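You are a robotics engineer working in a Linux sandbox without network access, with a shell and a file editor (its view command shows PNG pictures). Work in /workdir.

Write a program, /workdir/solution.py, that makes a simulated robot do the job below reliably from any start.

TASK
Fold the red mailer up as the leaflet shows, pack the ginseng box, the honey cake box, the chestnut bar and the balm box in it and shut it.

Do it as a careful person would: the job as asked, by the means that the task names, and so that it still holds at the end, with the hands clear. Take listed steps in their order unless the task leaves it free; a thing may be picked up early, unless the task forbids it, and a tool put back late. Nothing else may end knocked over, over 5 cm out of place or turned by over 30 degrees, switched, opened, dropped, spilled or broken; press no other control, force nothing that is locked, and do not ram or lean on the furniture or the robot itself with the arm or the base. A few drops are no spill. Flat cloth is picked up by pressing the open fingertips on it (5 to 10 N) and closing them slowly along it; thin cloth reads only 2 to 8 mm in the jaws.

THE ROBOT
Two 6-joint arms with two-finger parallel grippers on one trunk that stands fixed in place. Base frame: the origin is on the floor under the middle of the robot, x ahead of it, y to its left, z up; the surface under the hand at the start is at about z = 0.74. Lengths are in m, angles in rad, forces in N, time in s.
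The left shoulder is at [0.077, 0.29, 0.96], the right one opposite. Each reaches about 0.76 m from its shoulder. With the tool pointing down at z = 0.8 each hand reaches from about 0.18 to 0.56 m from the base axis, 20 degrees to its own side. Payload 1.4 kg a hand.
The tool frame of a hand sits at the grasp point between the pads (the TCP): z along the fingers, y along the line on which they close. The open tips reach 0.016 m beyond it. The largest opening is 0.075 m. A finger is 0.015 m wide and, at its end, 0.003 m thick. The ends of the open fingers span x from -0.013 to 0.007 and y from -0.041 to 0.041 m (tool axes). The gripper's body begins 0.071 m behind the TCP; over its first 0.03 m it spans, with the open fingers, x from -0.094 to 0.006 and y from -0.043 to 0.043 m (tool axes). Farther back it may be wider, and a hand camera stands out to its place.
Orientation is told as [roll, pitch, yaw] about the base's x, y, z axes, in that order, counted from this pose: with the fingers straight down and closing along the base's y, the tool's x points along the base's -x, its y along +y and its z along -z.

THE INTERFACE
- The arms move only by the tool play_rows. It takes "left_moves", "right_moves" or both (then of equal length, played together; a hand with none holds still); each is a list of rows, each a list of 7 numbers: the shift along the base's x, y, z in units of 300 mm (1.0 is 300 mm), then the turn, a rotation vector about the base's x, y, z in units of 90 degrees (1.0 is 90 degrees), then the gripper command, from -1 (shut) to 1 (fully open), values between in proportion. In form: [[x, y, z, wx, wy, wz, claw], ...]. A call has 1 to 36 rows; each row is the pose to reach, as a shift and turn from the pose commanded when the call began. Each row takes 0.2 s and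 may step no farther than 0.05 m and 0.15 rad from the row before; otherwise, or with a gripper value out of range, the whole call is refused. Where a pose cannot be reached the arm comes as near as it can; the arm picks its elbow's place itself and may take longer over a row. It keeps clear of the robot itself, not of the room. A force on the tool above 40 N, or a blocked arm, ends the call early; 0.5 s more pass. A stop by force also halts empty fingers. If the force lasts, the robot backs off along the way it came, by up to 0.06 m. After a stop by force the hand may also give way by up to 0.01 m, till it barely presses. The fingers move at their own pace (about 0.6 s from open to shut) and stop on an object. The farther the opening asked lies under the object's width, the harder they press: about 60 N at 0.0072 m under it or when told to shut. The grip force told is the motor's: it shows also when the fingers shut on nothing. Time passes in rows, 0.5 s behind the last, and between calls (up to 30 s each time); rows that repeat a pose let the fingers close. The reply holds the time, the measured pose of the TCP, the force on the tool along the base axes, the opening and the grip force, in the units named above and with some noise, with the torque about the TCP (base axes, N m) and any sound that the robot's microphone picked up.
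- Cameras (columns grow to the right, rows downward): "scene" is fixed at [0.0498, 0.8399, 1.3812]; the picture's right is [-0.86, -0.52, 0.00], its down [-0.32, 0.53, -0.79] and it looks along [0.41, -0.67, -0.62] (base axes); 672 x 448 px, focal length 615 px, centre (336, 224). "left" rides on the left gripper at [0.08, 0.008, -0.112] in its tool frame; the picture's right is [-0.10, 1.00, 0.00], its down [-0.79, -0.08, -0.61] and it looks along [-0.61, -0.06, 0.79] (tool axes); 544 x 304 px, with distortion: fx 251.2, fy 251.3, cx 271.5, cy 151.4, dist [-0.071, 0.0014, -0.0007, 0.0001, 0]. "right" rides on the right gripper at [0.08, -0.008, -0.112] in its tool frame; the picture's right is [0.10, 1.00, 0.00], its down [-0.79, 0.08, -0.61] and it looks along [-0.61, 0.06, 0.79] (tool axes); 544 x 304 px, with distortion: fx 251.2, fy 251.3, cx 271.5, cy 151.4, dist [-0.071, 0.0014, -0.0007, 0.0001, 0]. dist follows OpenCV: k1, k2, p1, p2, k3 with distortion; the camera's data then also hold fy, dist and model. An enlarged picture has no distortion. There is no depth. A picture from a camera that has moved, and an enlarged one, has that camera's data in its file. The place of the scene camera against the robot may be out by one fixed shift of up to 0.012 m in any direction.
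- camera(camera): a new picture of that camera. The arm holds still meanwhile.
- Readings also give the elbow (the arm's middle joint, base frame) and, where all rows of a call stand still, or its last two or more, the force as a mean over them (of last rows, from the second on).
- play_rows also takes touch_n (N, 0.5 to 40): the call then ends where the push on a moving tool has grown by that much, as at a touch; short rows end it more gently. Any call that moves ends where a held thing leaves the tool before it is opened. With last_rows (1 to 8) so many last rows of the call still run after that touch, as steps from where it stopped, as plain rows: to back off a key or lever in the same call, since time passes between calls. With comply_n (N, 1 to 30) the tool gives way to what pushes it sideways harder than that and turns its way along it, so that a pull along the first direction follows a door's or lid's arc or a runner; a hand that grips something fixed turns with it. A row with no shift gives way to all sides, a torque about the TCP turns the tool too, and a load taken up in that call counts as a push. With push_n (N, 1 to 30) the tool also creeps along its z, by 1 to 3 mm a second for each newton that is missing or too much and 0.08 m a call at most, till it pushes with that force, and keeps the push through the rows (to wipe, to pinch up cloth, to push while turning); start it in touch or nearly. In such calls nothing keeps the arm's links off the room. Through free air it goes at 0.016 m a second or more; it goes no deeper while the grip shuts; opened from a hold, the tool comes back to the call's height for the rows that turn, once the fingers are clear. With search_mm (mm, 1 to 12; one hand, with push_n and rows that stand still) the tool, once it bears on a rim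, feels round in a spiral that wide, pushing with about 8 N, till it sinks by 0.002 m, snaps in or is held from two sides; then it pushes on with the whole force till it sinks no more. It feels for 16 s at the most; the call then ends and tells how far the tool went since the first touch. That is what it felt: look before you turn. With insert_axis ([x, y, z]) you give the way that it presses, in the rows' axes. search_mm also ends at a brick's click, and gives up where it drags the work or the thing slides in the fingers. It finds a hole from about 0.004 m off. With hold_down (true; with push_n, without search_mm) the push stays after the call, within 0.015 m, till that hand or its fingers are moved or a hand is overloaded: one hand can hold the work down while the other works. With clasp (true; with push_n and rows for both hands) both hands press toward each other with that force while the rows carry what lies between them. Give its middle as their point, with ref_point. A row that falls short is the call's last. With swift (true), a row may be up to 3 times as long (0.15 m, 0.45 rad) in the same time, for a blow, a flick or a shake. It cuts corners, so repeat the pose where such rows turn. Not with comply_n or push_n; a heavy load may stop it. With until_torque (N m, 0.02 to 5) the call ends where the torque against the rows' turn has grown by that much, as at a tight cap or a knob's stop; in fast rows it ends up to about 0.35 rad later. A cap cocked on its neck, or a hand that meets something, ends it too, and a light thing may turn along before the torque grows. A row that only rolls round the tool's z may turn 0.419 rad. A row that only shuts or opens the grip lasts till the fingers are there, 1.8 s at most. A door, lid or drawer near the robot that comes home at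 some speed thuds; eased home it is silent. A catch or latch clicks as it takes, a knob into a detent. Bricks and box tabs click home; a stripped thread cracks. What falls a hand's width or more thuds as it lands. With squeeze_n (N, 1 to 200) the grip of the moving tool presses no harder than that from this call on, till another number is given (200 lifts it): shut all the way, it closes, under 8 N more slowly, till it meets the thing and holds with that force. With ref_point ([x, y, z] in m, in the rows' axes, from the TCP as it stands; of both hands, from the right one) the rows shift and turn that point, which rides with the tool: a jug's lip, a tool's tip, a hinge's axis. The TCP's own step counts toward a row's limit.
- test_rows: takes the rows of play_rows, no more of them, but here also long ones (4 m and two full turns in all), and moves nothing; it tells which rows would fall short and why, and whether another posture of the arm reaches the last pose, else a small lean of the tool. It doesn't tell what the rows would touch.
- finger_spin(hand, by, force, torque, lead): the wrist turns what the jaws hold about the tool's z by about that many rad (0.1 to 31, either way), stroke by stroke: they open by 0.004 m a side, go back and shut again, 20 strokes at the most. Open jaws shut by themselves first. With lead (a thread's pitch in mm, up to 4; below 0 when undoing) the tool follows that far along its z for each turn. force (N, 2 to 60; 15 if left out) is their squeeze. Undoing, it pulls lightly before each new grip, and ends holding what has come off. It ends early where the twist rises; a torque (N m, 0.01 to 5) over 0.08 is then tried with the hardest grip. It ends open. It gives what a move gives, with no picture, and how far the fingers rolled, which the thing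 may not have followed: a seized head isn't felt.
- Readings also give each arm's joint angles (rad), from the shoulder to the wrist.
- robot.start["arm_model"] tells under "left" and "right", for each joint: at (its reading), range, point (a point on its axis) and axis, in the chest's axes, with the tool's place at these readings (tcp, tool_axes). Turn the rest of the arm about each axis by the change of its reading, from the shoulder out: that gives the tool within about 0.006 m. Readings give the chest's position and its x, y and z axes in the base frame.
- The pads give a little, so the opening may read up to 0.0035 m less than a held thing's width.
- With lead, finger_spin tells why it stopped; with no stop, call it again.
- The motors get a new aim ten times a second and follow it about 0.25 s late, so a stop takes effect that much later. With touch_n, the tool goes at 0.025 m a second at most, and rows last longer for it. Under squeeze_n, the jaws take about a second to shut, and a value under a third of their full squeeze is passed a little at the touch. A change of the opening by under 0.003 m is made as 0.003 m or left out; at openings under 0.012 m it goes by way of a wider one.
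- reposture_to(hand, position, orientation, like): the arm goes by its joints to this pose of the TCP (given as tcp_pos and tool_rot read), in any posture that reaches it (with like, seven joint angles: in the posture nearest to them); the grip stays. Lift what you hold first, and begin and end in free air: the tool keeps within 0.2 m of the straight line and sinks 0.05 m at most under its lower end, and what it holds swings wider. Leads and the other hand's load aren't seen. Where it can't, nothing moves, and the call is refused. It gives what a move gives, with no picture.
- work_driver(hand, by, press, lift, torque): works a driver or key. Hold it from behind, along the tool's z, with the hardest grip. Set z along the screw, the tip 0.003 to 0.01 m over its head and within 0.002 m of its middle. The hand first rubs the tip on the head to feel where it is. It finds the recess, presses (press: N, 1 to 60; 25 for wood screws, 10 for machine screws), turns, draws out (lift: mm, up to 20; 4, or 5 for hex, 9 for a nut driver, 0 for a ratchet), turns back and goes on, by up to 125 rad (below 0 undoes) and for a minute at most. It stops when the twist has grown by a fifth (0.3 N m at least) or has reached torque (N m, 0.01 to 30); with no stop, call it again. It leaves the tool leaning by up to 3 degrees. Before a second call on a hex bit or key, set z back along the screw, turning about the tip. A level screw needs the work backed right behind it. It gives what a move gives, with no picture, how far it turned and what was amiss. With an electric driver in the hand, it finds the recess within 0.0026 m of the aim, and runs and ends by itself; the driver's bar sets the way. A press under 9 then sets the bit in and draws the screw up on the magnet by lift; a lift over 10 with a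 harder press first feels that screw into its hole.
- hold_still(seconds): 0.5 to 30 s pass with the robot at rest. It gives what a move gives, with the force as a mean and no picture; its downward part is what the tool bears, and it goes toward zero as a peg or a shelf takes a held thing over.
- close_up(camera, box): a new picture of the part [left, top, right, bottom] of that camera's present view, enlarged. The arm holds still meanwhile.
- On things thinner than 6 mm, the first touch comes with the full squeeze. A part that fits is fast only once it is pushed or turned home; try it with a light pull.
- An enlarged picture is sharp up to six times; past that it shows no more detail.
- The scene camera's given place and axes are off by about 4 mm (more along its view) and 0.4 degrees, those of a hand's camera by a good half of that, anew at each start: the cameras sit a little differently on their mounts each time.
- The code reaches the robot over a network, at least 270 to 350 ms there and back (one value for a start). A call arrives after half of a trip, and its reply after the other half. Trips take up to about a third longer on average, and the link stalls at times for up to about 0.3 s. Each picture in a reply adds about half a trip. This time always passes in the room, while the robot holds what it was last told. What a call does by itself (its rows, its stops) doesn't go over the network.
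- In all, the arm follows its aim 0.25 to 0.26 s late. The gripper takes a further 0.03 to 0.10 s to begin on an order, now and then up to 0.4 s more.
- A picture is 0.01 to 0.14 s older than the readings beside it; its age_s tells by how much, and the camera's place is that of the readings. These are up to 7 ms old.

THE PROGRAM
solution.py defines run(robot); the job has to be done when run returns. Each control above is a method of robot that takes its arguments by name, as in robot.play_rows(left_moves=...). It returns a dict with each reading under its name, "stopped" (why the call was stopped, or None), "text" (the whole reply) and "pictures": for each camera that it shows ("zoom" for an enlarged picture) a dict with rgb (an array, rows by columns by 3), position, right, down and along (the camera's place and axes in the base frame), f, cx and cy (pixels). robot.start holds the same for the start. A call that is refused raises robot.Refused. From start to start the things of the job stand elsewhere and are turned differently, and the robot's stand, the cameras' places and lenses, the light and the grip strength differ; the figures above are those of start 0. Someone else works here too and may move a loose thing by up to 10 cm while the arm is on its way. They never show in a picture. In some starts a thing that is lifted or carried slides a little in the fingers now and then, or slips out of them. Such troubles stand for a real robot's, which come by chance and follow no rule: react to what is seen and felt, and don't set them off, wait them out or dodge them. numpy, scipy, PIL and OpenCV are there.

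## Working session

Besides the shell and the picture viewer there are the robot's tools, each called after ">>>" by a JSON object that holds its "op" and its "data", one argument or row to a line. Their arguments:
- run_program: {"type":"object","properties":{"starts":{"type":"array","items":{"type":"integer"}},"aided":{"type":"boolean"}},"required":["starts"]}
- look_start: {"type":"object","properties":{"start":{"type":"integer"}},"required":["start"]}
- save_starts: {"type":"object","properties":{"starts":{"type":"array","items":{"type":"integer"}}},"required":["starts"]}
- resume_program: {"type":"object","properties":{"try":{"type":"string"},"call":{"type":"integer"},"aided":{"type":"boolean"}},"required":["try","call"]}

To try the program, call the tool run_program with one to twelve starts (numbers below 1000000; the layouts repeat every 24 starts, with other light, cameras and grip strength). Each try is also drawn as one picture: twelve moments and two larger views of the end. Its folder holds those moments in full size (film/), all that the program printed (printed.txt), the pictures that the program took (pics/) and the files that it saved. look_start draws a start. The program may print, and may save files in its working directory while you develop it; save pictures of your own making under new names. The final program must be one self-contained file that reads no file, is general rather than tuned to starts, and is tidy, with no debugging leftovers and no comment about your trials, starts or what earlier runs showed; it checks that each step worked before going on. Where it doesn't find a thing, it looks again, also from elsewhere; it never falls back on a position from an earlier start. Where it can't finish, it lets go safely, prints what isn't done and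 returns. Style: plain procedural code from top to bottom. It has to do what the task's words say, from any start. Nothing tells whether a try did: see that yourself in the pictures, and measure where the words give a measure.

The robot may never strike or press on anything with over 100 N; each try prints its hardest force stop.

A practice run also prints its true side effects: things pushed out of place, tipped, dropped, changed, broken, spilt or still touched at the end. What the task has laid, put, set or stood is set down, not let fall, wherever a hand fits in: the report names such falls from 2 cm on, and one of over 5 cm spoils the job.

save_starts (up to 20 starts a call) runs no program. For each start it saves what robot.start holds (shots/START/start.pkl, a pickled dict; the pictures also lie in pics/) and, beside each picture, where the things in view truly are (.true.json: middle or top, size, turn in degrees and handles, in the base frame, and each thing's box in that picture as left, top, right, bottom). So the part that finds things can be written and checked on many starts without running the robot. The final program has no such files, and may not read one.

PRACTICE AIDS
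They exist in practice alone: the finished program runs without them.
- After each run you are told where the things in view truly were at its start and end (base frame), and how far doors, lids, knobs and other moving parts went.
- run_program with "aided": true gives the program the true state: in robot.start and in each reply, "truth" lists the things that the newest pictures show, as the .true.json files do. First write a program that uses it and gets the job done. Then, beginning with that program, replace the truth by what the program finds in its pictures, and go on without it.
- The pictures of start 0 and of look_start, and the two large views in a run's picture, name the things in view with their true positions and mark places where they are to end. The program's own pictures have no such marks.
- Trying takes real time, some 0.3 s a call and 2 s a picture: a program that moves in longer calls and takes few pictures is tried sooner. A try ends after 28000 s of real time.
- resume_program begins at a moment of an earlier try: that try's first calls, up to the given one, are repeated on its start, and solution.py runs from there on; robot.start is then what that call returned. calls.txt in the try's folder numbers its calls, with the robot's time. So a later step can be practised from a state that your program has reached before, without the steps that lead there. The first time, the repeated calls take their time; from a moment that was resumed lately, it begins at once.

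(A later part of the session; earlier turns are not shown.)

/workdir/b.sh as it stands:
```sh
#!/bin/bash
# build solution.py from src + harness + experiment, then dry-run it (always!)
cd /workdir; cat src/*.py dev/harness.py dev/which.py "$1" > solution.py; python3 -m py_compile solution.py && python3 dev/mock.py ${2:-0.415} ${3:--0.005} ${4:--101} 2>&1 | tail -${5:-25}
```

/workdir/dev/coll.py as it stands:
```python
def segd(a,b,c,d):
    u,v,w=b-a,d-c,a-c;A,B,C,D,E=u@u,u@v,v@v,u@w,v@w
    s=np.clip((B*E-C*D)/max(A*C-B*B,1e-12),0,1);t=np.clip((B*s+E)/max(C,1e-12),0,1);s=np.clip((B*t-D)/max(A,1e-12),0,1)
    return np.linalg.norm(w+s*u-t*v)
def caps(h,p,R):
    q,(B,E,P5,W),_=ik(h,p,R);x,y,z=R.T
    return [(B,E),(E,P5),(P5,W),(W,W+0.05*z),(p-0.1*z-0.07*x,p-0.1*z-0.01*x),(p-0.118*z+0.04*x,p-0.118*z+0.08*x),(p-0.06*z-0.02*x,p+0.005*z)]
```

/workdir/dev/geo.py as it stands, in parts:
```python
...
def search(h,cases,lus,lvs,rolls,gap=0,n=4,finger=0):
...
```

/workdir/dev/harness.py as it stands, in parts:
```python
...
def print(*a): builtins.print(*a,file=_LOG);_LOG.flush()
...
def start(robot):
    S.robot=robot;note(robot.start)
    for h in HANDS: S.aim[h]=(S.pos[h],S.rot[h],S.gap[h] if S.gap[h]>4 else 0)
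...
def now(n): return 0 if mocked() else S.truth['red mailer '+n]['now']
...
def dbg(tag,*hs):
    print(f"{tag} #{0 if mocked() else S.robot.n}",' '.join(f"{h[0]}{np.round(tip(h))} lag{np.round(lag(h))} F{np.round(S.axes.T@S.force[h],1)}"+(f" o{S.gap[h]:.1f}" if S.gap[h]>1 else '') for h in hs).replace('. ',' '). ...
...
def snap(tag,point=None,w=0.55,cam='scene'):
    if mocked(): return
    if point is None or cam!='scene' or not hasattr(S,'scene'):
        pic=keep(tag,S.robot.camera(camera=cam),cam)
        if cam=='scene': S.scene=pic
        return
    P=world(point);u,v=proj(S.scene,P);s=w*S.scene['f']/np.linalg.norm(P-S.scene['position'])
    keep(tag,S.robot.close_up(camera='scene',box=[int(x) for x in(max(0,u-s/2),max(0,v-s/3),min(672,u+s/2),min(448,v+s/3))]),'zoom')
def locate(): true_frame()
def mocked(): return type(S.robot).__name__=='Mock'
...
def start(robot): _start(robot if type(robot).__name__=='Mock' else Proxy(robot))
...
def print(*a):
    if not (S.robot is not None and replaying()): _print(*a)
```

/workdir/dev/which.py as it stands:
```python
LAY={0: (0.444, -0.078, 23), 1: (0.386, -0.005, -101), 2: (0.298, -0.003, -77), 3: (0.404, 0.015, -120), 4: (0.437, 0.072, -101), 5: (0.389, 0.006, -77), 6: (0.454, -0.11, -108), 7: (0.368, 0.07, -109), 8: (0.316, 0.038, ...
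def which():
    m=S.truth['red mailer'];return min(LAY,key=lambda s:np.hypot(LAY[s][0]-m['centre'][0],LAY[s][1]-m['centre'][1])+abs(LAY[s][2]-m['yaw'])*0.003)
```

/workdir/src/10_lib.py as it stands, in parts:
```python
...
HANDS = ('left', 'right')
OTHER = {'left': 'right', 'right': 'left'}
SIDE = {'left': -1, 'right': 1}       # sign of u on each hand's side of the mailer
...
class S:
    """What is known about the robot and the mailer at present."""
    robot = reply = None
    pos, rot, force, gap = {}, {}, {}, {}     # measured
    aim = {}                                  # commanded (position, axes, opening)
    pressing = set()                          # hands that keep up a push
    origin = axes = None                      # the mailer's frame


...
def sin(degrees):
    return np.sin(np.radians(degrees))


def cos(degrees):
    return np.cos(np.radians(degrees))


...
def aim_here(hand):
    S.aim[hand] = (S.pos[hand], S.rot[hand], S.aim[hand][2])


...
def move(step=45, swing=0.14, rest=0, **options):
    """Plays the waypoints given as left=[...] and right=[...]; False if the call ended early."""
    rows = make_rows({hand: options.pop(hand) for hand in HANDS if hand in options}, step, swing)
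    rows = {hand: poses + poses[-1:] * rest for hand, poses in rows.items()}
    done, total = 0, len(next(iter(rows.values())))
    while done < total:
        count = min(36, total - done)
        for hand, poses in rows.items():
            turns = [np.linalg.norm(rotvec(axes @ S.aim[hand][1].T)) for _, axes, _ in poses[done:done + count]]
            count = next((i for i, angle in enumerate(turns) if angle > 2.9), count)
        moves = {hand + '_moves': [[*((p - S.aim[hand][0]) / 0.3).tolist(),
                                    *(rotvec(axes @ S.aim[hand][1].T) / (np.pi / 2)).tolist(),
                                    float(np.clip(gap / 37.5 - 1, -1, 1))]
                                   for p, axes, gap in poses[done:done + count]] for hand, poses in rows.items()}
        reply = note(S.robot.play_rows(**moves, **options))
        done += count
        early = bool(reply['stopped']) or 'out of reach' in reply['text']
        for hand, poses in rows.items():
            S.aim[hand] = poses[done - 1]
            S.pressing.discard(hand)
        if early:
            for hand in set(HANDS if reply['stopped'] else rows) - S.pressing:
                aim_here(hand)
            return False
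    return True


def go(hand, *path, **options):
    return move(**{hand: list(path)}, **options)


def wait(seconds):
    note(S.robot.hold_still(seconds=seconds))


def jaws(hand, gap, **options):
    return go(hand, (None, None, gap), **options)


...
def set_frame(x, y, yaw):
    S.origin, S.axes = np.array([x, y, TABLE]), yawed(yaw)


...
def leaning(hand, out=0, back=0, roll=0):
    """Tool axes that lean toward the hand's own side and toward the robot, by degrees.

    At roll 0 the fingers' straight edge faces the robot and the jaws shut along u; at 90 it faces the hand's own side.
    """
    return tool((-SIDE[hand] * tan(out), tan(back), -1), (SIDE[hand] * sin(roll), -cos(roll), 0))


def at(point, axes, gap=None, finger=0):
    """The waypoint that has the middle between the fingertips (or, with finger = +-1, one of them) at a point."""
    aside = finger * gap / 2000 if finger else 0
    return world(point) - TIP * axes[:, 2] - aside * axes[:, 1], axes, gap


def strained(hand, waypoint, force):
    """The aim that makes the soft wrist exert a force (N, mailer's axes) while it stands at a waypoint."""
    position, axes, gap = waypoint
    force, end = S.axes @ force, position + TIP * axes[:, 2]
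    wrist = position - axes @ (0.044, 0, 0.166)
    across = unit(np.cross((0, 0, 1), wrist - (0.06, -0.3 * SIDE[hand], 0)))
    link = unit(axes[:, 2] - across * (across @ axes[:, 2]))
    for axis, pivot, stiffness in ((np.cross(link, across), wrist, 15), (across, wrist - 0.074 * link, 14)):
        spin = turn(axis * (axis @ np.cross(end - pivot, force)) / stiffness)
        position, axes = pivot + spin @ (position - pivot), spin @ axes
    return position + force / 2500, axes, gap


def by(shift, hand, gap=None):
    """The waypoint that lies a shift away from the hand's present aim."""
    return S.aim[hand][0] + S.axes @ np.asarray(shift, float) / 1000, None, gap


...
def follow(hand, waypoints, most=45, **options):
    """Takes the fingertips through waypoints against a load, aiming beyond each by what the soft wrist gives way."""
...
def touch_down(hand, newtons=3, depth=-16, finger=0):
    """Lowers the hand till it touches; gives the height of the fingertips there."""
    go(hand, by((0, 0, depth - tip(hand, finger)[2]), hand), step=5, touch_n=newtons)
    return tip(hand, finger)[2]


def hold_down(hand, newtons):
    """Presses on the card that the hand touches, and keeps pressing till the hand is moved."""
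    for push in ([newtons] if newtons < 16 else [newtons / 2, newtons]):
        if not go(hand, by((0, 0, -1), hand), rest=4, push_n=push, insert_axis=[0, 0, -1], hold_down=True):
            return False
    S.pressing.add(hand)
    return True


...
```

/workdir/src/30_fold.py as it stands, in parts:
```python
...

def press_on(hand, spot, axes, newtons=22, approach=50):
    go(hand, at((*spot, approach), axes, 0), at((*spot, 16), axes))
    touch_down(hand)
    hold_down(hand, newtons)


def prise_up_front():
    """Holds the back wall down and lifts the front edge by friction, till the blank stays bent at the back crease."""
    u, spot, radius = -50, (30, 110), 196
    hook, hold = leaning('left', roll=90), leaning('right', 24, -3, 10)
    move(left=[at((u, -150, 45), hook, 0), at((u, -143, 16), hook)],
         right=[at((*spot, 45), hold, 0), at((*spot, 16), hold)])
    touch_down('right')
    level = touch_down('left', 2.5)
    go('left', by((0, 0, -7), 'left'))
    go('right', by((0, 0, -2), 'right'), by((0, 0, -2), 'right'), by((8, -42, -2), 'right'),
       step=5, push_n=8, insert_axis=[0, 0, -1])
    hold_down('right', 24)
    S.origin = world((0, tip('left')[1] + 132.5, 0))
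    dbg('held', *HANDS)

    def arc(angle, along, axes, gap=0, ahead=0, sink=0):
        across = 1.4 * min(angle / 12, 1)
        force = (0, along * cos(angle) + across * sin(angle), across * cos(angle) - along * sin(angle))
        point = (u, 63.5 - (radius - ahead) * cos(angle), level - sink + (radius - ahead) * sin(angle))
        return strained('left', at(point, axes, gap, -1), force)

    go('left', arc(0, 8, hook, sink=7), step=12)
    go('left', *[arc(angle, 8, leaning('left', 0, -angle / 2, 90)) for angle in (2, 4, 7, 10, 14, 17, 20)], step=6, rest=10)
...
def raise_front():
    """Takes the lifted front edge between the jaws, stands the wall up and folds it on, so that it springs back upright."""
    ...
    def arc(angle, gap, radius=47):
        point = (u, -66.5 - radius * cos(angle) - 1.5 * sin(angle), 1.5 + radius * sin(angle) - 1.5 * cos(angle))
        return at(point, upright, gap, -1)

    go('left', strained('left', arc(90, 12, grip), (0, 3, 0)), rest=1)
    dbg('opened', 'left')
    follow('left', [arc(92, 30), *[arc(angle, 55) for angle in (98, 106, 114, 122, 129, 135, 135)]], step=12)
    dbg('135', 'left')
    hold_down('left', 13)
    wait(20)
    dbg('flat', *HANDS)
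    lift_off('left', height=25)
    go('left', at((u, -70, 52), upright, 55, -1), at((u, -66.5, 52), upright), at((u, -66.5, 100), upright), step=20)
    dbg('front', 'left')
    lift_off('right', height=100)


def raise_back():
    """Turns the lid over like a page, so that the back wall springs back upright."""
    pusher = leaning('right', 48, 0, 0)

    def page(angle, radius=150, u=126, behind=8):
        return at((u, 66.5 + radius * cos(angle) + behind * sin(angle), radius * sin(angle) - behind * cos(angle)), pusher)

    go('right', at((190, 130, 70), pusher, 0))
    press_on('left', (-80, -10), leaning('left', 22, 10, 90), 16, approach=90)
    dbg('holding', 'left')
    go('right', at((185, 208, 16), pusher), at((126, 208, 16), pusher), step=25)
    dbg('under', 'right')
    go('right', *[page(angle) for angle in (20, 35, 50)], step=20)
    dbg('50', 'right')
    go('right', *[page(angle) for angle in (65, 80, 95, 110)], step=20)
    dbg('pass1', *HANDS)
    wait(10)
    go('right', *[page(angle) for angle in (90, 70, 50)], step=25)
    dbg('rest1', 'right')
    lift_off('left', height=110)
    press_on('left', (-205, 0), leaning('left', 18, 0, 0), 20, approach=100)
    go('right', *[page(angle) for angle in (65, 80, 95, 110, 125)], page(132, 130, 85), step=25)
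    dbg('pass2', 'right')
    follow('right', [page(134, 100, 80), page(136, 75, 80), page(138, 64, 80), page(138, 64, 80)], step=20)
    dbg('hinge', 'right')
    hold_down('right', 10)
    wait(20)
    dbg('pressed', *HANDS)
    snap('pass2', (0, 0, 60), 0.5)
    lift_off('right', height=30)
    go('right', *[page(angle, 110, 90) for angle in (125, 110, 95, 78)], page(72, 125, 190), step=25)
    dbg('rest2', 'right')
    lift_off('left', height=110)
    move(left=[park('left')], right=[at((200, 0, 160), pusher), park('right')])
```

```bash
cd /workdir && cat dev/geo.py tmp/t.py dev/mock.py dev/kin.py tmp/kv.py
```

```text
"""offline clearance checks: exec after src/*.py"""
import glob
for f in sorted(glob.glob('/workdir/src/1*.py')): exec(open(f).read())
exec(open('/workdir/dev/kin.py').read());exec(open('/workdir/dev/coll.py').read())
np.set_printoptions(precision=0,suppress=True,linewidth=200)
def _box(x,y,z,n=5):
    g=np.stack(np.meshgrid(np.linspace(*x,n),np.linspace(*y,n),np.linspace(*z,n)),-1).reshape(-1,3)
    return g
def hand_points(gap):
    "tool frame, mm, origin at the tips"
    P={}
    for k,sg in (('f+',1),('f-',-1)):
        q=[]
        for d in (0,8,16,24,32,40,48,56,64,72,80,87):
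            lo=np.interp(d,(0,46,68,87),(-5.5,-48,-94,-94));th=np.interp(d,(0,27,70,87),(3,6,20,20))
            for x in np.linspace(lo,6,6): q+=[(x,sg*gap/2,-d),(x,sg*min(gap/2+th,max(43,gap/2+3+d*.05)),-d)]
        P[k]=np.array(q)
    P['body']=_box((-94,6),(-43,43),(-117,-87),8)
    a=np.linspace(0,6.28,16);P['wrist']=np.array([(-44+38*np.cos(t),38*np.sin(t),-z) for t in a for z in np.arange(120,225,12)])
    P['cam']=np.vstack([_box((73,97),(-20,20),(-146,-122),3),_box((0,75),(-12,12),(-140,-120),6)])
    return P
def poly_dist(Q,poly):
    poly=np.array(poly,float);a=poly;b=np.roll(poly,-1,0);e=b-a;d=Q[:,None,:2]-a[None]
    t=np.clip((d*e).sum(2)/(e*e).sum(1),0,1);edge=np.linalg.norm(d-t[...,None]*e,axis=2).min(1)
    cr=e[:,0]*d[...,1]-e[:,1]*d[...,0];inside=(cr>=0).all(1)|(cr<=0).all(1)
    return np.hypot(np.where(inside,0,edge),Q[:,2]-1.5)-1.5
def clear(wp,folds,skip=()):
    "min distance per (hand part, panel); wp = at(...) waypoint"
    p,R,gap=wp;out={};o=local(p+TIP*R[:,2]);Rl=S.axes.T@R;poses=panel_poses(folds)
    for part,Q in hand_points(gap or 0).items():
        Q=o+Q@Rl.T;out[part,'table']=Q[:,2].min()
        for n,(A,t) in poses.items(): out[part,n]=poly_dist((Q-t)@A,PANELS[n][3]).min()
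    return {k:v for k,v in out.items() if not any(k[1]==s or (k[0][0],k[1])==s or k==s for s in skip)}
def worst(c,n=2): return ' '.join(f"{k[0]}/{k[1]}={v:.0f}" for k,v in sorted(c.items(),key=lambda x:x[1])[:n])
def kin(h,wp):
    "joint margin deg, spare reach mm, slab mm"
    q,_,sp=ik(h,wp[0],wp[1]);m=np.minimum(q-LIM[:,0],LIM[:,1]-q);C=caps(h,wp[0],wp[1])
    slab=min((np.hypot(max(P[0]-.161,0),max(P[2]-.876,0))-r)*1e3 for i,r in ((2,.066),(3,.044),(4,.04),(5,.018)) for P in C[i])
    return np.degrees(m.min()),m.argmin()+1,sp*1e3,slab
def arms(l,r):
    A,B=caps('left',*l[:2]),caps('right',*r[:2]);rr=[.06,.075,.072,.046,.04,.018,.012]
    return min((segd(*A[i],*B[j])-rr[i]-rr[j]+(.03 if max(i,j)<2 else 0))*1e3 for i in range(7) for j in range(7))
def ks(h,wp): m,j,sp,sl=kin(h,wp);return f"J{j}:{m:.0f} reach{sp:.0f} slab{sl:.0f}"
def ori(lu,lv,roll):
    "lean (deg) of the hand toward +u, +v; roll: direction of straight edge, 0 = toward robot (-v), 90 = +u"
    return tool((-tan(lu),-tan(lv),-1),(sin(roll),-cos(roll),0))
def score(h,wp,F,skip,other=None,cap=25):
    m,j,sp,sl=kin(h,wp);c=min(clear(wp,F,skip).values())
    a=99 if other is None else arms(wp,other) if h=='left' else arms(other,wp)
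    return min(c,cap,m*1.5,sp,sl,a),c,m,sp,sl,a
def search(h,cases,lus,lvs,rolls,gap=0,n=4,finger=0):
    "cases: (point,folds,skip,other)"
    out=[]
    for lu in lus:
        for lv in lvs:
            for r in rolls:
                R=ori(lu,lv,r)
                if min(kin(h,at(c[0],R,gap,finger))[0] for c in cases)<5: continue
                s=np.array([score(h,at(p,R,gap,finger),F,sk,o) for p,F,sk,o in cases]).min(0);out.append((s[0]-.002*(abs(lu)+abs(lv)),lu,lv,r,s))
    for o in sorted(out,key=lambda x:-x[0])[:n]: print('  lu,lv,roll',o[1:4],'clear,J,reach,slab,arms',o[4][1:])
def path_search(h,cases,grid,lim=(16,16,46),gap=0,finger=0):
    G=np.array(grid);T=[]
    for p,F,sk,o in cases:
        T.append([score(h,at(p,ori(*g),gap,finger),F,sk,o)[0] if kin(h,at(p,ori(*g),gap,finger))[0]>5 else -99 for g in G])
    D=np.abs(G[:,None]-G[None]);ok=(D<=lim).all(2);cost=(D/lim).sum(2)*.3
    val=np.array(T[0],float);pen=np.zeros(len(G));back=[]
    for t in T[1:]:
        m=np.where(ok,np.minimum(val[None,:],np.array(t)[:,None])-pen[None,:]-cost,-999);j=m.argmax(1);back.append(j)
        val,pen=np.minimum(val[j],t),pen[j]+cost[np.arange(len(G)),j]
    i=(val-pen).argmax();seq=[i]
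    for j in back[::-1]: seq.append(j[seq[-1]])
    for c,i,t in zip(cases,seq[::-1],T): wp=at(c[0],ori(*G[i]),gap,finger);print(' ',np.round(c[0]),G[i],round(t[i]),worst(clear(wp,c[1],c[2])),ks(h,wp))
exec(open('/workdir/dev/geo.py').read())
set_frame(.385,0,-90)
B=at((-70,-66.5,35),ori(-20,0,-90),3);print('pinch',ks('left',B))
def ear(w,phi,r=38,z=38,off=8): return (105.5+r*cos(phi)+off*sin(phi),w*(66.5-r*sin(phi)+off*cos(phi)),z)
W={'front':88,'back':88}
import itertools
grid=list(itertools.product((15,30,45),(-40,-25,-10,5),range(-60,121,30)))
path_search('right',[(ear(1,f),{**W,'right back ear':max(f,0),'right front ear':88},[('f','right back ear'),('f','back')],B) for f in (-25,0,35,70,105,140,165)],grid,lim=(16,16,61))
path_search('right',[(ear(-1,f),{**W,'right front ear':max(f,0)},[('f','right front ear'),('f','front')],B) for f in (-25,45,105,165)],list(itertools.product((0,10,20,30),(-10,0),(-75,-65,-50))))
"""dry run: python3 dev/mock.py x y yaw  -> reach margins / arm gaps of solution.py per dbg tag"""
import sys,os,numpy as np
os.chdir('/workdir/tmp')
G={};exec(open('/workdir/solution.py').read(),G);K={'np':np};exec(open('/workdir/dev/kin.py').read(),K);exec(open('/workdir/dev/coll.py').read(),K)
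from scipy.spatial.transform import Rotation as Rot
DOWN=np.diag([-1.,1,-1])
class Mock:
    mock=1
    class Refused(Exception): pass
    def __init__(s,x,y,yaw):
        s.p={'left':np.array([.31,.2,.97]),'right':np.array([.34,-.2,.95])};s.R={h:DOWN for h in s.p};s.o={h:.075 for h in s.p};s.t=0;s.m=(x,y,yaw);s.w={};s.start=s.rep()
    def rep(s,stop=None):
        r={'t':round(s.t),'stopped':stop,'text':'','truth':[dict(name='red mailer',centre=[*s.m[:2],.741],yaw=s.m[2],tilt=0)]}
        for h in s.p: r.update({h+'_tcp_pos':s.p[h],h+'_tool_rot':Rot.from_matrix(s.R[h]@DOWN.T).as_euler('xyz'),h+'_ft_force':np.zeros(3),h+'_opening':s.o[h],h+'_torque':np.zeros(3)})
        return r
    def rec(s,k,v,info=''):
        if k not in s.w or v<s.w[k][0]: s.w[k]=(v,info)
    def check(s):
        C={}
        for h in s.p:
            q,_,sp=K['ik'](h,s.p[h],s.R[h]);L=K['LIM'];m=np.minimum(q-L[:,0],L[:,1]-q)
            s.rec(h[0]+'J',np.degrees(m.min()),f'j{m.argmin()+1}');s.rec(h[0]+'reach',sp*1e3);C[h]=K['caps'](h,s.p[h],s.R[h])
            for i,r in ((2,.066),(3,.044),(4,.04),(5,.018)):
                for P in C[h][i]: s.rec('slab',(np.hypot(max(P[0]-.161,0),max(P[2]-.876,0))-r)*1e3,h[0]+str(i))
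        r=[.06,.075,.072,.046,.04,.018,.012]
        for i in range(7):
            for j in range(7): s.rec('arms',(K["segd"](*C["left"][i],*C["right"][j])-r[i]-r[j]+(.03 if max(i,j)<2 else 0))*1e3,f'{i}{j}')
    def play_rows(s,touch_n=None,**k):
        b={h:(s.p[h],s.R[h]) for h in s.p};hs=[h for h in s.p if h+'_moves' in k];s.t+=.85
        for i in range(len(k[hs[0]+'_moves'])):
            s.t+=.2
            for h in hs:
                w=np.array(k[h+'_moves'][i]);s.p[h]=b[h][0]+w[:3]*.3;s.R[h]=Rot.from_rotvec(w[3:6]*np.pi/2).as_matrix()@b[h][1];s.o[h]=(w[6]+1)*.0375
            s.check()
            if touch_n and any((s.p[h]+.016*s.R[h][:,2])[2]<.743 for h in hs): return s.rep('changed by as much')
        return s.rep()
    def hold_still(s,seconds): s.t+=seconds;return s.rep()
def dbg(tag,*h):
    R=G['S'].robot;lim=dict(lJ=4,rJ=4,lreach=6,rreach=6,slab=4,arms=8)
    bad=' '.join(f'{k}={v:.0f}{"("+i+")" if i else ""}' for k,(v,i) in R.w.items() if v<lim[k] or 'all' in sys.argv)
    if bad: print(f'  {tag}: {bad}')
    R.w={}
G['dbg']=dbg;G['print']=lambda *a:None
poses=[(.40,-.04,-105),(.37,-.08,-105),(.42,0,-105)] if len(sys.argv)<4 else [tuple(map(float,sys.argv[1:4]))]
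for m in poses:
    print(m);R=Mock(*m);G['run'](R);dbg('end');print('  time',round(R.t))
LIM=np.array([[-2.58,3.01],[-1.535,2.059],[0.035,3.054],[-1.535,1.535],[0.035,3.106],[-2.059,2.059]])
def ik(h,p,R):
    """joint angles, joint points, spare reach"""
    s=1. if h=='left' else -1.
    W=np.asarray(p)-0.1663*R[:,2]-0.0439*R[:,0]
    B=np.array([0.06,0.3*s,0.96]);d=W-B
    az=np.arctan2(d[1],d[0]);e=np.array([np.cos(az),np.sin(az),0]);n=np.array([-e[1],e[0],0])
    z=R[:,2];a5=np.arctan2(z@e,z[2])
    if a5<-np.pi/2+0.6: a5+=2*np.pi
    d5=np.sin(a5)*e+np.cos(a5)*np.array([0,0,1.])
    side=np.arcsin(np.clip(z@n,-1,1))
    P5=W-0.074*d5;r=(P5-B)@e-0.02;zz=P5[2]-B[2];L=np.hypot(r,zz)
    l1,l2=0.264,0.2522
    b=np.arccos(np.clip((L*L-l1*l1-l2*l2)/(2*l1*l2),-1,1))
    q2=np.arctan2(r,zz)-np.arctan2(l2*np.sin(b),l1+l2*np.cos(b))
    q4=b+0.2404;q5=a5-q2-q4
    a6=np.cross(d5,n);y0=np.cross(a6,z)
    roll=np.arctan2(-R[:,0]@y0,-R[:,0]@a6)
    q=np.array([-s*az,q2,q4,q5,np.pi/2+s*side,s*roll])
    E=B+e*(0.02+l1*np.sin(q2))+np.array([0,0,l1*np.cos(q2)])
    return q,(B+0.02*e,E,P5,W),l1+l2-L
def margin(h,p,R):
    q,_,sp=ik(h,p,R)
    return min((q-LIM[:,0]).min(),(LIM[:,1]-q).min(),sp*10)
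import sys,pickle,glob,numpy as np
from PIL import Image, ImageDraw
def km(files,cols,out,scale=1.0):
    ks=[pickle.load(open(f,'rb')) for f in files]
    ims=[Image.fromarray(k['pic']['rgb']) for k in ks]
    w=int(max(i.width for i in ims)*scale);h=int(max(i.height for i in ims)*scale)
    rows=(len(ims)+cols-1)//cols
    M=Image.new('RGB',(w*cols,h*rows))
    for n,i in enumerate(ims):
        s=min(w/i.width,h/i.height)
        i=i.resize((int(i.width*s),int(i.height*s)),Image.LANCZOS)
        ImageDraw.Draw(i).text((3,3),files[n].split('/')[-1][:-4],fill=(0,255,0))
        M.paste(i,((n%cols)*w,(n//cols)*h))
    M.save(out)
if __name__=='__main__':
    d=sorted(glob.glob('/workdir/runs/*'))[-1] if sys.argv[1]=='.' else glob.glob('/workdir/runs/'+sys.argv[1]+'*')[0]
    fs=[]
    for p in sys.argv[4:] or ['']: fs+=sorted(glob.glob(d+'/k*'+p+'*.pkl'))
    km(fs,int(sys.argv[2]),'/workdir/tmp/m1.png',float(sys.argv[3]))
```

View /workdir/start0/pics/000_scene.png

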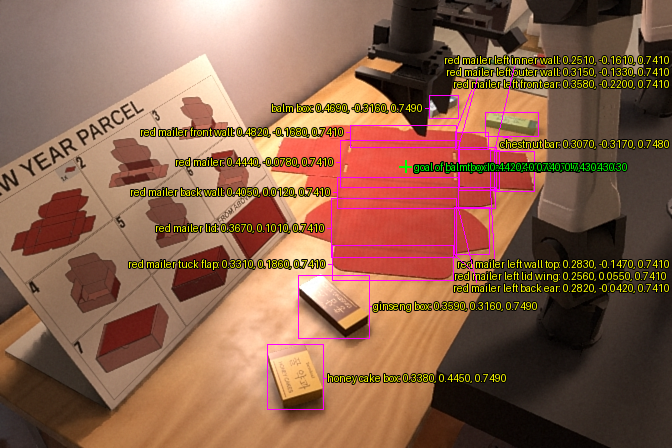

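```bash
cd /workdir && cat > tmp/t.py <<'E'
exec(open('/workdir/dev/geo.py').read())
set_frame(.385,0,-90)
for spot in ((-92,-45),(-92,-30),(-85,-45),(-120,-35),(-150,-30)):
  print(spot)
  cases=[((*spot,3),{'front':85,'back':b,'lid':4},[('f','base'),('f','left outer'),('f','table'),('f','left top'),('f','left inner')],None) for b in (100,120,140)]
  search('left',cases,(-20,-30,-40,-50,-60),(-20,-10,0,10,20),range(-180,180,20),n=3)
E
python3 tmp/t.py
```

```text
(-92, -45)
  lu,lv,roll (-60, -20, 0) clear,J,reach,slab,arms [  0.  34. 274.  58.  99.]
  lu,lv,roll (-60, 0, 0) clear,J,reach,slab,arms [ -0.  29. 222.  81.  99.]
  lu,lv,roll (-50, -10, 0) clear,J,reach,slab,arms [ -1.  42. 253.  66.  99.]
(-92, -30)
  lu,lv,roll (-60, -10, -40) clear,J,reach,slab,arms [ -1.  31. 241.  92.  99.]
  lu,lv,roll (-20, -20, 40) clear,J,reach,slab,arms [ -1.  37. 273.  72.  99.]
  lu,lv,roll (-40, 0, 60) clear,J,reach,slab,arms [ -1.  49. 219. 128.  99.]
(-85, -45)
  lu,lv,roll (-60, -20, 0) clear,J,reach,slab,arms [  0.  34. 274.  58.  99.]
  lu,lv,roll (-60, 0, 0) clear,J,reach,slab,arms [ -1.  29. 223.  81.  99.]
  lu,lv,roll (-40, 0, 40) clear,J,reach,slab,arms [ -1.  49. 224.  94.  99.]
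(-120, -35)
  lu,lv,roll (-60, -10, -40) clear,J,reach,slab,arms [  8.  30. 242.  87.  99.]
  lu,lv,roll (-50, -10, 20) clear,J,reach,slab,arms [  7.  40. 241.  78.  99.]
  lu,lv,roll (-60, 0, -40) clear,J,reach,slab,arms [  6.  28. 214.  97.  99.]
(-150, -30)
  lu,lv,roll (-50, -10, -20) clear,J,reach,slab,arms [ 23.  39. 235.  84.  99.]
  lu,lv,roll (-40, -10, 20) clear,J,reach,slab,arms [ 23.  46. 240.  82.  99.]
  lu,lv,roll (-50, -10, 0) clear,J,reach,slab,arms [ 22.  39. 232.  81.  99.]
```

```bash
cd /workdir
python3 - <<'E'
import re
s=open('src/10_lib.py').read()
s=s.replace("""    pressing = set()                          # hands that keep up a push
""","""    pressing = {}                             # for a hand that keeps up a push: its pose at rest and its aim
""")
s=s.replace("""            S.aim[hand] = poses[done - 1]
            S.pressing.discard(hand)
        if early:
            for hand in set(HANDS if reply['stopped'] else rows) - S.pressing:
                aim_here(hand)
            return False
""","""            S.aim[hand] = poses[done - 1]
            S.pressing.pop(hand, None)
        if early:
            for hand in HANDS if reply['stopped'] else rows:
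                aim_here(hand)
            if reply['stopped'] and 'touch_n' in options and S.pressing:
                pressing = dict(S.pressing)
                move(**{hand: [aim] for hand, (_, aim) in pressing.items()}, step=10)
                S.pressing = pressing
            return False
""")
i=s.index('def hold_down')
s=s[:i]+'''def push(hand, force, rounds=2):
    """Presses on what the hand touches (N, mailer's axes), and keeps pressing till the hand is moved."""
    at_rest, asked = (S.pos[hand], S.rot[hand], None), np.array(force, float)
    for _ in range(rounds):
        go(hand, strained(hand, at_rest, asked), step=10, rest=1)
        missing = force + S.axes.T @ S.force[hand]
        if np.linalg.norm(missing) < 4:
            break
        asked += 0.8 * missing
    S.pressing[hand] = at_rest, S.aim[hand]


def lift_off(*hands, height=45):
    """Ends a press without dragging what was pressed, and rises."""
    paths = {}
    for hand in hands:
        position, axes = S.pos[hand], S.rot[hand]
        paths[hand] = [(position + (0, 0, up / 1000), axes, None) for up in (2, 5, height)]
    move(**paths)
'''
s=s.replace("force / 2500","force / 2200")
open('src/10_lib.py','w').write(s)
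E
cat > tmp/t.py <<'E'
exec(open('/workdir/dev/geo.py').read())
set_frame(.385,0,-92)
for spot in ((-163,-35),(-163,-20),(-190,-20)):
  print(spot)
  cases=[((*spot,3),{'front':85,'back':b,'lid':4},[('f','base'),('f','left outer'),('f','table'),('f','left top'),('f','left inner')],None) for b in (100,142)]
  search('left',cases,(-10,-20,-30),(-10,0,10),range(-90,120,30),n=4)
E
python3 tmp/t.py
```

```text
(-163, -35)
  lu,lv,roll (-30, 10, 60) clear,J,reach,slab,arms [ 25.  54. 174. 159.  99.]
  lu,lv,roll (-20, 10, 60) clear,J,reach,slab,arms [ 25.  52. 173. 161.  99.]
  lu,lv,roll (-30, 0, 90) clear,J,reach,slab,arms [ 24.  29. 235. 133.  99.]
  lu,lv,roll (-30, 0, 60) clear,J,reach,slab,arms [ 24.  53. 212. 134.  99.]
(-163, -20)
  lu,lv,roll (-20, 0, 60) clear,J,reach,slab,arms [ 26.  55. 199. 150.  99.]
  lu,lv,roll (-20, 0, 90) clear,J,reach,slab,arms [ 26.  24. 222. 149.  99.]
  lu,lv,roll (-20, -10, 90) clear,J,reach,slab,arms [ 26.  23. 262. 121.  99.]
  lu,lv,roll (-30, 0, 60) clear,J,reach,slab,arms [ 27.  58. 197. 148.  99.]
(-190, -20)
  lu,lv,roll (-10, 0, 30) clear,J,reach,slab,arms [ 33.  58. 180. 123.  99.]
  lu,lv,roll (-10, 0, 60) clear,J,reach,slab,arms [ 31.  53. 197. 151.  99.]
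  lu,lv,roll (-10, 0, 90) clear,J,reach,slab,arms [ 28.  24. 220. 151.  99.]
  lu,lv,roll (-10, -10, 30) clear,J,reach,slab,arms [ 29.  50. 224. 101.  99.]
```

```bash
cd /workdir && python3 - <<'E'
s=open('src/30_fold.py').read()
s=s.replace("""def press_on(hand, spot, axes, newtons=22, approach=50):
    go(hand, at((*spot, approach), axes, 0), at((*spot, 16), axes))
    touch_down(hand)
    hold_down(hand, newtons)
""","""def press_on(hand, spot, axes, newtons=20, approach=50):
    go(hand, at((*spot, approach), axes, 0), at((*spot, 16), axes))
    touch_down(hand)
    push(hand, (0, 0, -newtons))
""")
s=s.replace("""    go('left', by((0, 0, -7), 'left'))
    go('right', by((0, 0, -2), 'right'), by((0, 0, -2), 'right'), by((8, -42, -2), 'right'),
       step=5, push_n=8, insert_axis=[0, 0, -1])
    hold_down('right', 24)
""","""    go('left', by((0, 0, -7), 'left'))
    push('right', (0, 0, -9))
    dbg('pushing', 'right')
    go('right', by((0, -42, 0), 'right'), step=5, rest=1)
    dbg('dragged', 'right')
    push('right', (0, -4, -23))
""")
s=s.replace("""    hold_down('left', 13)
    wait(20)
""","""    push('left', (0, 3, -13), rounds=3)
    wait(20)
""")
s=s.replace("""    dbg('front', 'left')
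    lift_off('right', height=100)
""","""    dbg('front', 'left')
""")
s=s.replace("""    lift_off('left', height=25)
""","""    lift_off('left', height=12)
""")
i=s.index('def raise_back')
s=s[:i]+'''def raise_back():
    """Turns the lid over like a page, so that the back wall springs back upright."""

    def page(angle, radius=150, u=124, back=0, behind=8):
        point = (u, 66.5 + radius * cos(angle) + behind * sin(angle), radius * sin(angle) - behind * cos(angle))
        return at(point, leaning('right', 48, back, 0))

    press_on('left', (-80, -10), leaning('left', 22, 10, 90), 18, approach=100)
    lift_off('right', height=60)
    locate()
    dbg('holding', 'left')
    go('right', at((190, 130, 70), page(0)[1], 0), at((185, 208, 16), page(0)[1]))
    go('right', at((124, 208, 16), page(0)[1]), step=25)
    dbg('under', 'right')
    go('right', *[page(angle) for angle in (20, 35, 50, 62)], step=20)
    dbg('62', 'right')
    go('right', page(74, 145, 112, -10), page(84, 140, 90, -8), page(95, 135, 75), page(106, 130, 75), step=15, rest=2)
    dbg('pass1', *HANDS)
    wait(10)
    go('right', page(90, 120, 75), page(75, 115, 75, -10), page(60, 110, 75, -15), step=25)
    dbg('rest1', 'right')
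    lift_off('left', height=100)
    press_on('left', (-165, -25), leaning('left', 20, 0, -55), 20, approach=100)
    go('right', page(75, 115, 75, -10), *[page(angle, 120, 75) for angle in (90, 105, 118)], page(128, 110, 75), step=25)
    dbg('pass2', 'right')
    follow('right', [page(132, 90, 75), page(135, 72, 75), page(137, 62, 75), page(137, 62, 75)], step=20)
    dbg('hinge', 'right')
    push('right', (0, -3, -11), rounds=3)
    wait(20)
    dbg('pressed', *HANDS)
    lift_off('right', height=12)
    go('right', *[page(angle, 100, 85) for angle in (125, 110, 95, 78)], page(72, 115, 190), step=25)
    dbg('rest2', 'right')
    lift_off('left', height=100)
    go('right', at((200, 0, 160), page(0)[1]))


def tuck_ears(hand):
    """Sweeps both ears on one side round with a fingertip, so far that they spring back square to their walls."""
    side, holder = SIDE[hand], OTHER[hand]

    def sweep(end, angle, lean, radius=38, behind=8):
        point = (side * (105.5 + radius * cos(angle) + behind * sin(angle)),
                 end * (68 - radius * sin(angle) + behind * cos(angle)), 38)
        return at(point, leaning(hand, *lean), 0)

    lean = (18, 5, -65)
    go(hand, at((side * 190, -60, 130), leaning(hand, *lean), 0))
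    press_on(holder, (-side * 55, -5), leaning(holder, 20, 12, 90), approach=110)
    locate()
    above = sweep(-1, -30, lean)
    go(hand, (above[0] + (0, 0, 0.07), above[1], 0), above)
    follow(hand, [sweep(-1, angle, lean) for angle in (10, 40, 70, 100, 125, 145, 160, 168, 168)], step=15)
    dbg('front ear', hand)
    wait(10)
    go(hand, *[sweep(-1, angle, lean) for angle in (140, 110, 80, 60)], step=20)
    go(hand, by((0, 0, 55), hand))
    dbg('rest', hand)

    leans = {-25: (45, 25, -60), 0: (45, 40, -60), 35: (45, 40, 0), 70: (45, 40, 60), 105: (45, 25, 90),
             125: (38, 25, 90), 142: (30, 25, 90), 157: (30, 25, 100), 167: (30, 25, 110), 168: (30, 25, 110)}
    first = leaning(hand, *leans[-25])
    go(hand, at((side * 205, 20, 90), first), at((side * 205, 105, 42), first), sweep(1, -25, leans[-25]), step=30)
    dbg('behind', hand)
    follow(hand, [sweep(1, angle, lean) for angle, lean in leans.items() if angle >= 0], step=15)
    dbg('back ear', hand)
    wait(10)
    go(hand, sweep(1, 135, leans[142]), sweep(1, 105, leans[105]), sweep(1, 72, leans[105]), step=20)
    go(hand, by((side * 45, -20, 50), hand))
    dbg('rest', hand)
    lift_off(holder, height=110)


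def roll_side(hand):
    """Raises one side wall, rolls its inner half over the ears and squeezes the tabs into their slots."""
    side, holder = SIDE[hand], OTHER[hand]
    grip, spot = leaning(holder, 18, 0, 90), (-side * 55, -68)
    scoop, v = leaning(hand, 48, 10, 0), -12
    move(**{holder: [at((*spot, 110), grip, 45)], hand: [at((side * 275, v, 110), scoop, 0)]})
    go(holder, at((*spot, 42), grip), step=25)
    jaws(holder, 0, rest=1)
    dbg('pinched', holder)
    go(holder, at((*spot, 105), grip), step=15)
    go(hand, at((side * 275, v, 24), scoop), at((side * 217, v, 16), scoop), step=25)
    dbg('under', *HANDS)
    go(holder, at((*spot, 52), grip), step=15)
    touch_down(holder, 4, depth=20)
    push(holder, (0, 0, -14))
    dbg('down', *HANDS)

    def raised(angle, out, radius=110, behind=6):
        point = (side * (108.3 + radius * cos(angle) + behind * sin(angle)), v, radius * sin(angle) - behind * cos(angle))
        return at(point, leaning(hand, out, 10 + angle / 6, 0))

    def rolled(angle, out, radius=46, behind=6):
        point = (side * (108.3 - radius * sin(angle) + behind * cos(angle)), v, 64.5 + radius * cos(angle) + behind * sin(angle))
        return at(point, leaning(hand, out, 25, 0))

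    def astride(inner, gap, z):
        return at((side * (inner + gap / 2), v, z), leaning(hand, 0, 25, 0), gap)

    go(hand, *[raised(angle, 48 - angle / 4) for angle in (15, 30, 45, 60, 75, 90)], step=15)
    dbg('raised', hand)
    follow(hand, [rolled(angle, 22 - angle / 4) for angle in (10, 30, 50, 68, 80)], step=12)
    dbg('rolled', hand)
    snap('rolled', (side * 90, 0, 40), 0.3)
    go(hand, astride(62, 62, 74), step=8, rest=2)
    dbg('astride', hand)
    go(hand, astride(62, 58, 58), astride(63, 52, 44), astride(72, 42, 32), astride(84, 29, 25), step=6, rest=1)
    dbg('deep', hand)
    snap('deep', (side * 90, 0, 40), 0.3)
    go(hand, astride(105, 0, 22), step=5, rest=4)
    dbg('squeezed', hand)
    go(hand, astride(87, 36, 22), rest=1)
    go(hand, astride(87, 36, 110), step=25)
    dbg('off', hand)
    lift_off(holder, height=3)
    jaws(holder, 40)
    go(holder, by((0, 0, 70), holder))
'''
open('src/30_fold.py','w').write(s)
E
cat > dev/r7.py <<'E'
def run(robot):
    start(robot);locate()
    prise_up_front();raise_front()
    if not mocked() and now('front wall')<45: return
    raise_back();locate();snap('walls');dbg('walls')
    if not mocked() and now('back wall')<65: return
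    tuck_ears('left');tuck_ears('right');snap('ears',(0,0,40),.4);dbg('ears')
E
./b.sh dev/r7.py
```

```text
(0.415, -0.005, -101.0)
  under: rreach=-4
  62: rreach=-5
  time 317
```

>>> {"op": "run_program", "data": {
  "starts": [9,13],
  "aided": true
}}

```text
start 9: the program ran to its end; ended at 182 s after 72 calls; force stops 0; side effects: none; picture: runs/038_start9/film.png
truly, at the start (base frame, m): red mailer middle [0.415, -0.005, 0.741], turned -101.0 degrees; ginseng box middle [0.297, 0.29, 0.749], turned 129.0 degrees; red mailer inside top [0.419, -0.006, 0.743], turned -101.0 degrees; honey cake box middle [0.5, 0.316, 0.749], turned 163.0 degrees; chestnut bar middle [0.397, -0.38, 0.748], turned -159.0 degrees; balm box middle [0.519, -0.28, 0.749], turned -86.0 degrees; red mailer left front ear middle [0.345, 0.145, 0.741], turned to -0.0 degrees (shut 90.0, open 0.0); red mailer left wall top middle [0.448, 0.166, 0.741], turned to 0.0 degrees (shut 90.0, open 0.0); red mailer left outer wall middle [0.441, 0.132, 0.741], turned to 0.0 degrees (shut 90.0, open 0.0); red mailer left inner wall middle [0.454, 0.2, 0.741], turned to 0.0 degrees (shut 90.0, open 0.0); red mailer right front ear middle [0.295, -0.12, 0.741], turned to -0.0 degrees (shut 90.0, open 0.0); red mailer right wall top middle [0.382, -0.177, 0.741], turned to 0.0 degrees (shut 90.0, open 0.0); red mailer right outer wall middle [0.389, -0.143, 0.741], turned to 0.0 degrees (shut 90.0, open 0.0); red mailer right inner wall middle [0.376, -0.211, 0.741], turned to 0.0 degrees (shut 90.0, open 0.0); red mailer front wall middle [0.319, 0.013, 0.741], turned to 0.0 degrees (shut 90.0, open 0.0); red mailer left back ear middle [0.535, 0.109, 0.741],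 turned to 0.0 degrees (shut 90.0, open 0.0)
truly, at the end (base frame, m): red mailer middle [0.389, 0.005, 0.742], turned -100.0 degrees; ginseng box middle [0.297, 0.29, 0.749], turned 129.0 degrees; red mailer inside top [0.393, 0.004, 0.743], turned -100.0 degrees; honey cake box middle [0.5, 0.316, 0.749], turned 163.0 degrees; chestnut bar middle [0.397, -0.38, 0.748], turned -159.0 degrees; balm box middle [0.519, -0.28, 0.749], turned -86.0 degrees; red mailer left front ear middle [0.344, 0.15, 0.772], turned to -0.6 degrees (shut 90.0, open 0.0); red mailer left wall top middle [0.421, 0.177, 0.742], turned to 0.8 degrees (shut 90.0, open 0.0); red mailer left outer wall middle [0.414, 0.143, 0.742], turned to -0.0 degrees (shut 90.0, open 0.0); red mailer left inner wall middle [0.427, 0.211, 0.742], turned to 0.3 degrees (shut 90.0, open 0.0); red mailer left back ear middle [0.507, 0.12, 0.75], turned to 0.7 degrees (shut 90.0, open 0.0); red mailer right inner wall middle [0.352, -0.201, 0.742], turned to -0.1 degrees (shut 90.0, open 0.0); red mailer right wall top middle [0.358, -0.167, 0.742], turned to -0.1 degrees (shut 90.0, open 0.0); red mailer right front ear middle [0.296, -0.115, 0.772], turned to -0.6 degrees (shut 90.0, open 0.0); red mailer right outer wall middle [0.364, -0.133, 0.742], turned to 0.2 degrees (shut 90.0, open 0.0); red mailer front wall middle [0.32, 0.018, 0.773], turned to 82.7 degrees (shut 90.0, open 0.0)
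truly, parts that move: red mailer left front ear turns from 90 (shut) to 0 (open) degrees: -0 at the start, -9.1 to -0 on the way, -0.6 at the end; red mailer left wall top turns from 90 (shut) to 0 (open) degrees: 0 at the start, 0 to 0.8 on the way, 0.8 at the end; red mailer left outer wall turns from 90 (shut) to 0 (open) degrees: 0 at the start, -0.1 to 2.4 on the way, -0 at the end; red mailer left inner wall turns from 90 (shut) to 0 (open) degrees: 0 at the start, 0 to 0.3 on the way, 0.3 at the end; red mailer right front ear turns from 90 (shut) to 0 (open) degrees: -0 at the start, -9.1 to -0 on the way, -0.6 at the end; red mailer right wall top turns from 90 (shut) to 0 (open) degrees: 0 at the start, -0.1 to 0 on the way, -0.1 at the end; red mailer right outer wall turns from 90 (shut) to 0 (open) degrees: 0 at the start, 0 to 2.4 on the way, 0.2 at the end; red mailer right inner wall turns from 90 (shut) to 0 (open) degrees: 0 at the start, -0.1 to 0 on the way, -0.1 at the end

start 13: the program ran to its end; ended at 182 s after 71 calls; force stops 0; side effects: none; picture: runs/038_start13/film.png
truly, at the start (base frame, m): red mailer middle [0.409, -0.024, 0.741], turned -96.0 degrees; ginseng box middle [0.357, 0.38, 0.749], turned 17.0 degrees; red mailer inside top [0.412, -0.024, 0.743], turned -96.0 degrees; honey cake box middle [0.482, 0.359, 0.749], turned -44.0 degrees; chestnut bar middle [0.397, -0.418, 0.748], turned -82.0 degrees; balm box middle [0.484, -0.366, 0.749], turned -136.0 degrees; red mailer left front ear middle [0.326, 0.12, 0.741], turned to -0.0 degrees (shut 90.0, open 0.0); red mailer left outer wall middle [0.423, 0.115, 0.741], turned to 0.0 degrees (shut 90.0, open 0.0); red mailer front wall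 middle [0.311, -0.014, 0.741], turned to 0.0 degrees (shut 90.0, open 0.0); red mailer left wall top middle [0.426, 0.15, 0.741], turned to 0.0 degrees (shut 90.0, open 0.0); red mailer right front ear middle [0.299, -0.148, 0.741], turned to -0.0 degrees (shut 90.0, open 0.0); red mailer left inner wall middle [0.43, 0.184, 0.741], turned to 0.0 degrees (shut 90.0, open 0.0); red mailer right outer wall middle [0.394, -0.163, 0.741], turned to 0.0 degrees (shut 90.0, open 0.0); red mailer right wall top middle [0.391, -0.198, 0.741], turned to 0.0 degrees (shut 90.0, open 0.0); red mailer right inner wall middle [0.387, -0.232, 0.741], turned to 0.0 degrees (shut 90.0, open 0.0); red mailer left back ear middle [0.518, 0.1, 0.741], turned to 0.0 degrees (shut 90.0, open 0.0)
truly, at the end (base frame, m): red mailer middle [0.388, -0.01, 0.761], turned -96.0 degrees; ginseng box middle [0.357, 0.38, 0.749], turned 17.0 degrees; red mailer inside top [0.392, -0.01, 0.761], turned -96.0 degrees; honey cake box middle [0.482, 0.359, 0.749], turned -44.0 degrees; chestnut bar middle [0.397, -0.418, 0.748], turned -82.0 degrees; balm box middle [0.484, -0.366, 0.749], turned -136.0 degrees; red mailer left front ear middle [0.342, 0.13, 0.81], turned to -1.0 degrees (shut 90.0, open 0.0); red mailer left wall top middle [0.405, 0.164, 0.761], turned to 1.1 degrees (shut 90.0, open 0.0); red mailer left outer wall middle [0.402, 0.129, 0.761], turned to -0.0 degrees (shut 90.0, open 0.0); red mailer left inner wall middle [0.409, 0.198, 0.762], turned to -0.0 degrees (shut 90.0, open 0.0); red mailer right front ear middle [0.315, -0.138, 0.81], turned to -1.0 degrees (shut 90.0, open 0.0); red mailer right inner wall middle [0.367, -0.218, 0.761], turned to -0.0 degrees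 (shut 90.0, open 0.0); red mailer right wall top middle [0.37, -0.184, 0.761], turned to -0.0 degrees (shut 90.0, open 0.0); red mailer right outer wall middle [0.374, -0.149, 0.761], turned to 0.0 degrees (shut 90.0, open 0.0); red mailer left back ear middle [0.495, 0.115, 0.743], turned to 1.0 degrees (shut 90.0, open 0.0); red mailer front wall middle [0.329, -0.004, 0.811], turned to 82.0 degrees (shut 90.0, open 0.0)
truly, parts that move: red mailer left front ear turns from 90 (shut) to 0 (open) degrees: -0 at the start, -6.8 to -0 on the way, -1 at the end; red mailer left outer wall turns from 90 (shut) to 0 (open) degrees: 0 at the start, -0.1 to 2.4 on the way, -0 at the end; red mailer front wall turns from 90 (shut) to 0 (open) degrees: 0 at the start, 0 to 138.1 on the way, 82 at the end; red mailer left wall top turns from 90 (shut) to 0 (open) degrees: 0 at the start, 0 to 1.1 on the way, 1.1 at the end; red mailer right front ear turns from 90 (shut) to 0 (open) degrees: -0 at the start, -6.8 to -0 on the way, -1 at the end; red mailer left inner wall turns from 90 (shut) to 0 (open) degrees: 0 at the start, 0 to 0 on the way, -0 at the end; red mailer right outer wall turns from 90 (shut) to 0 (open) degrees: 0 at the start, 0 to 2.5 on the way, 0 at the end; red mailer right wall top turns from 90 (shut) to 0 (open) degrees: 0 at the start, 0 to 0 on the way, -0 at the end
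```

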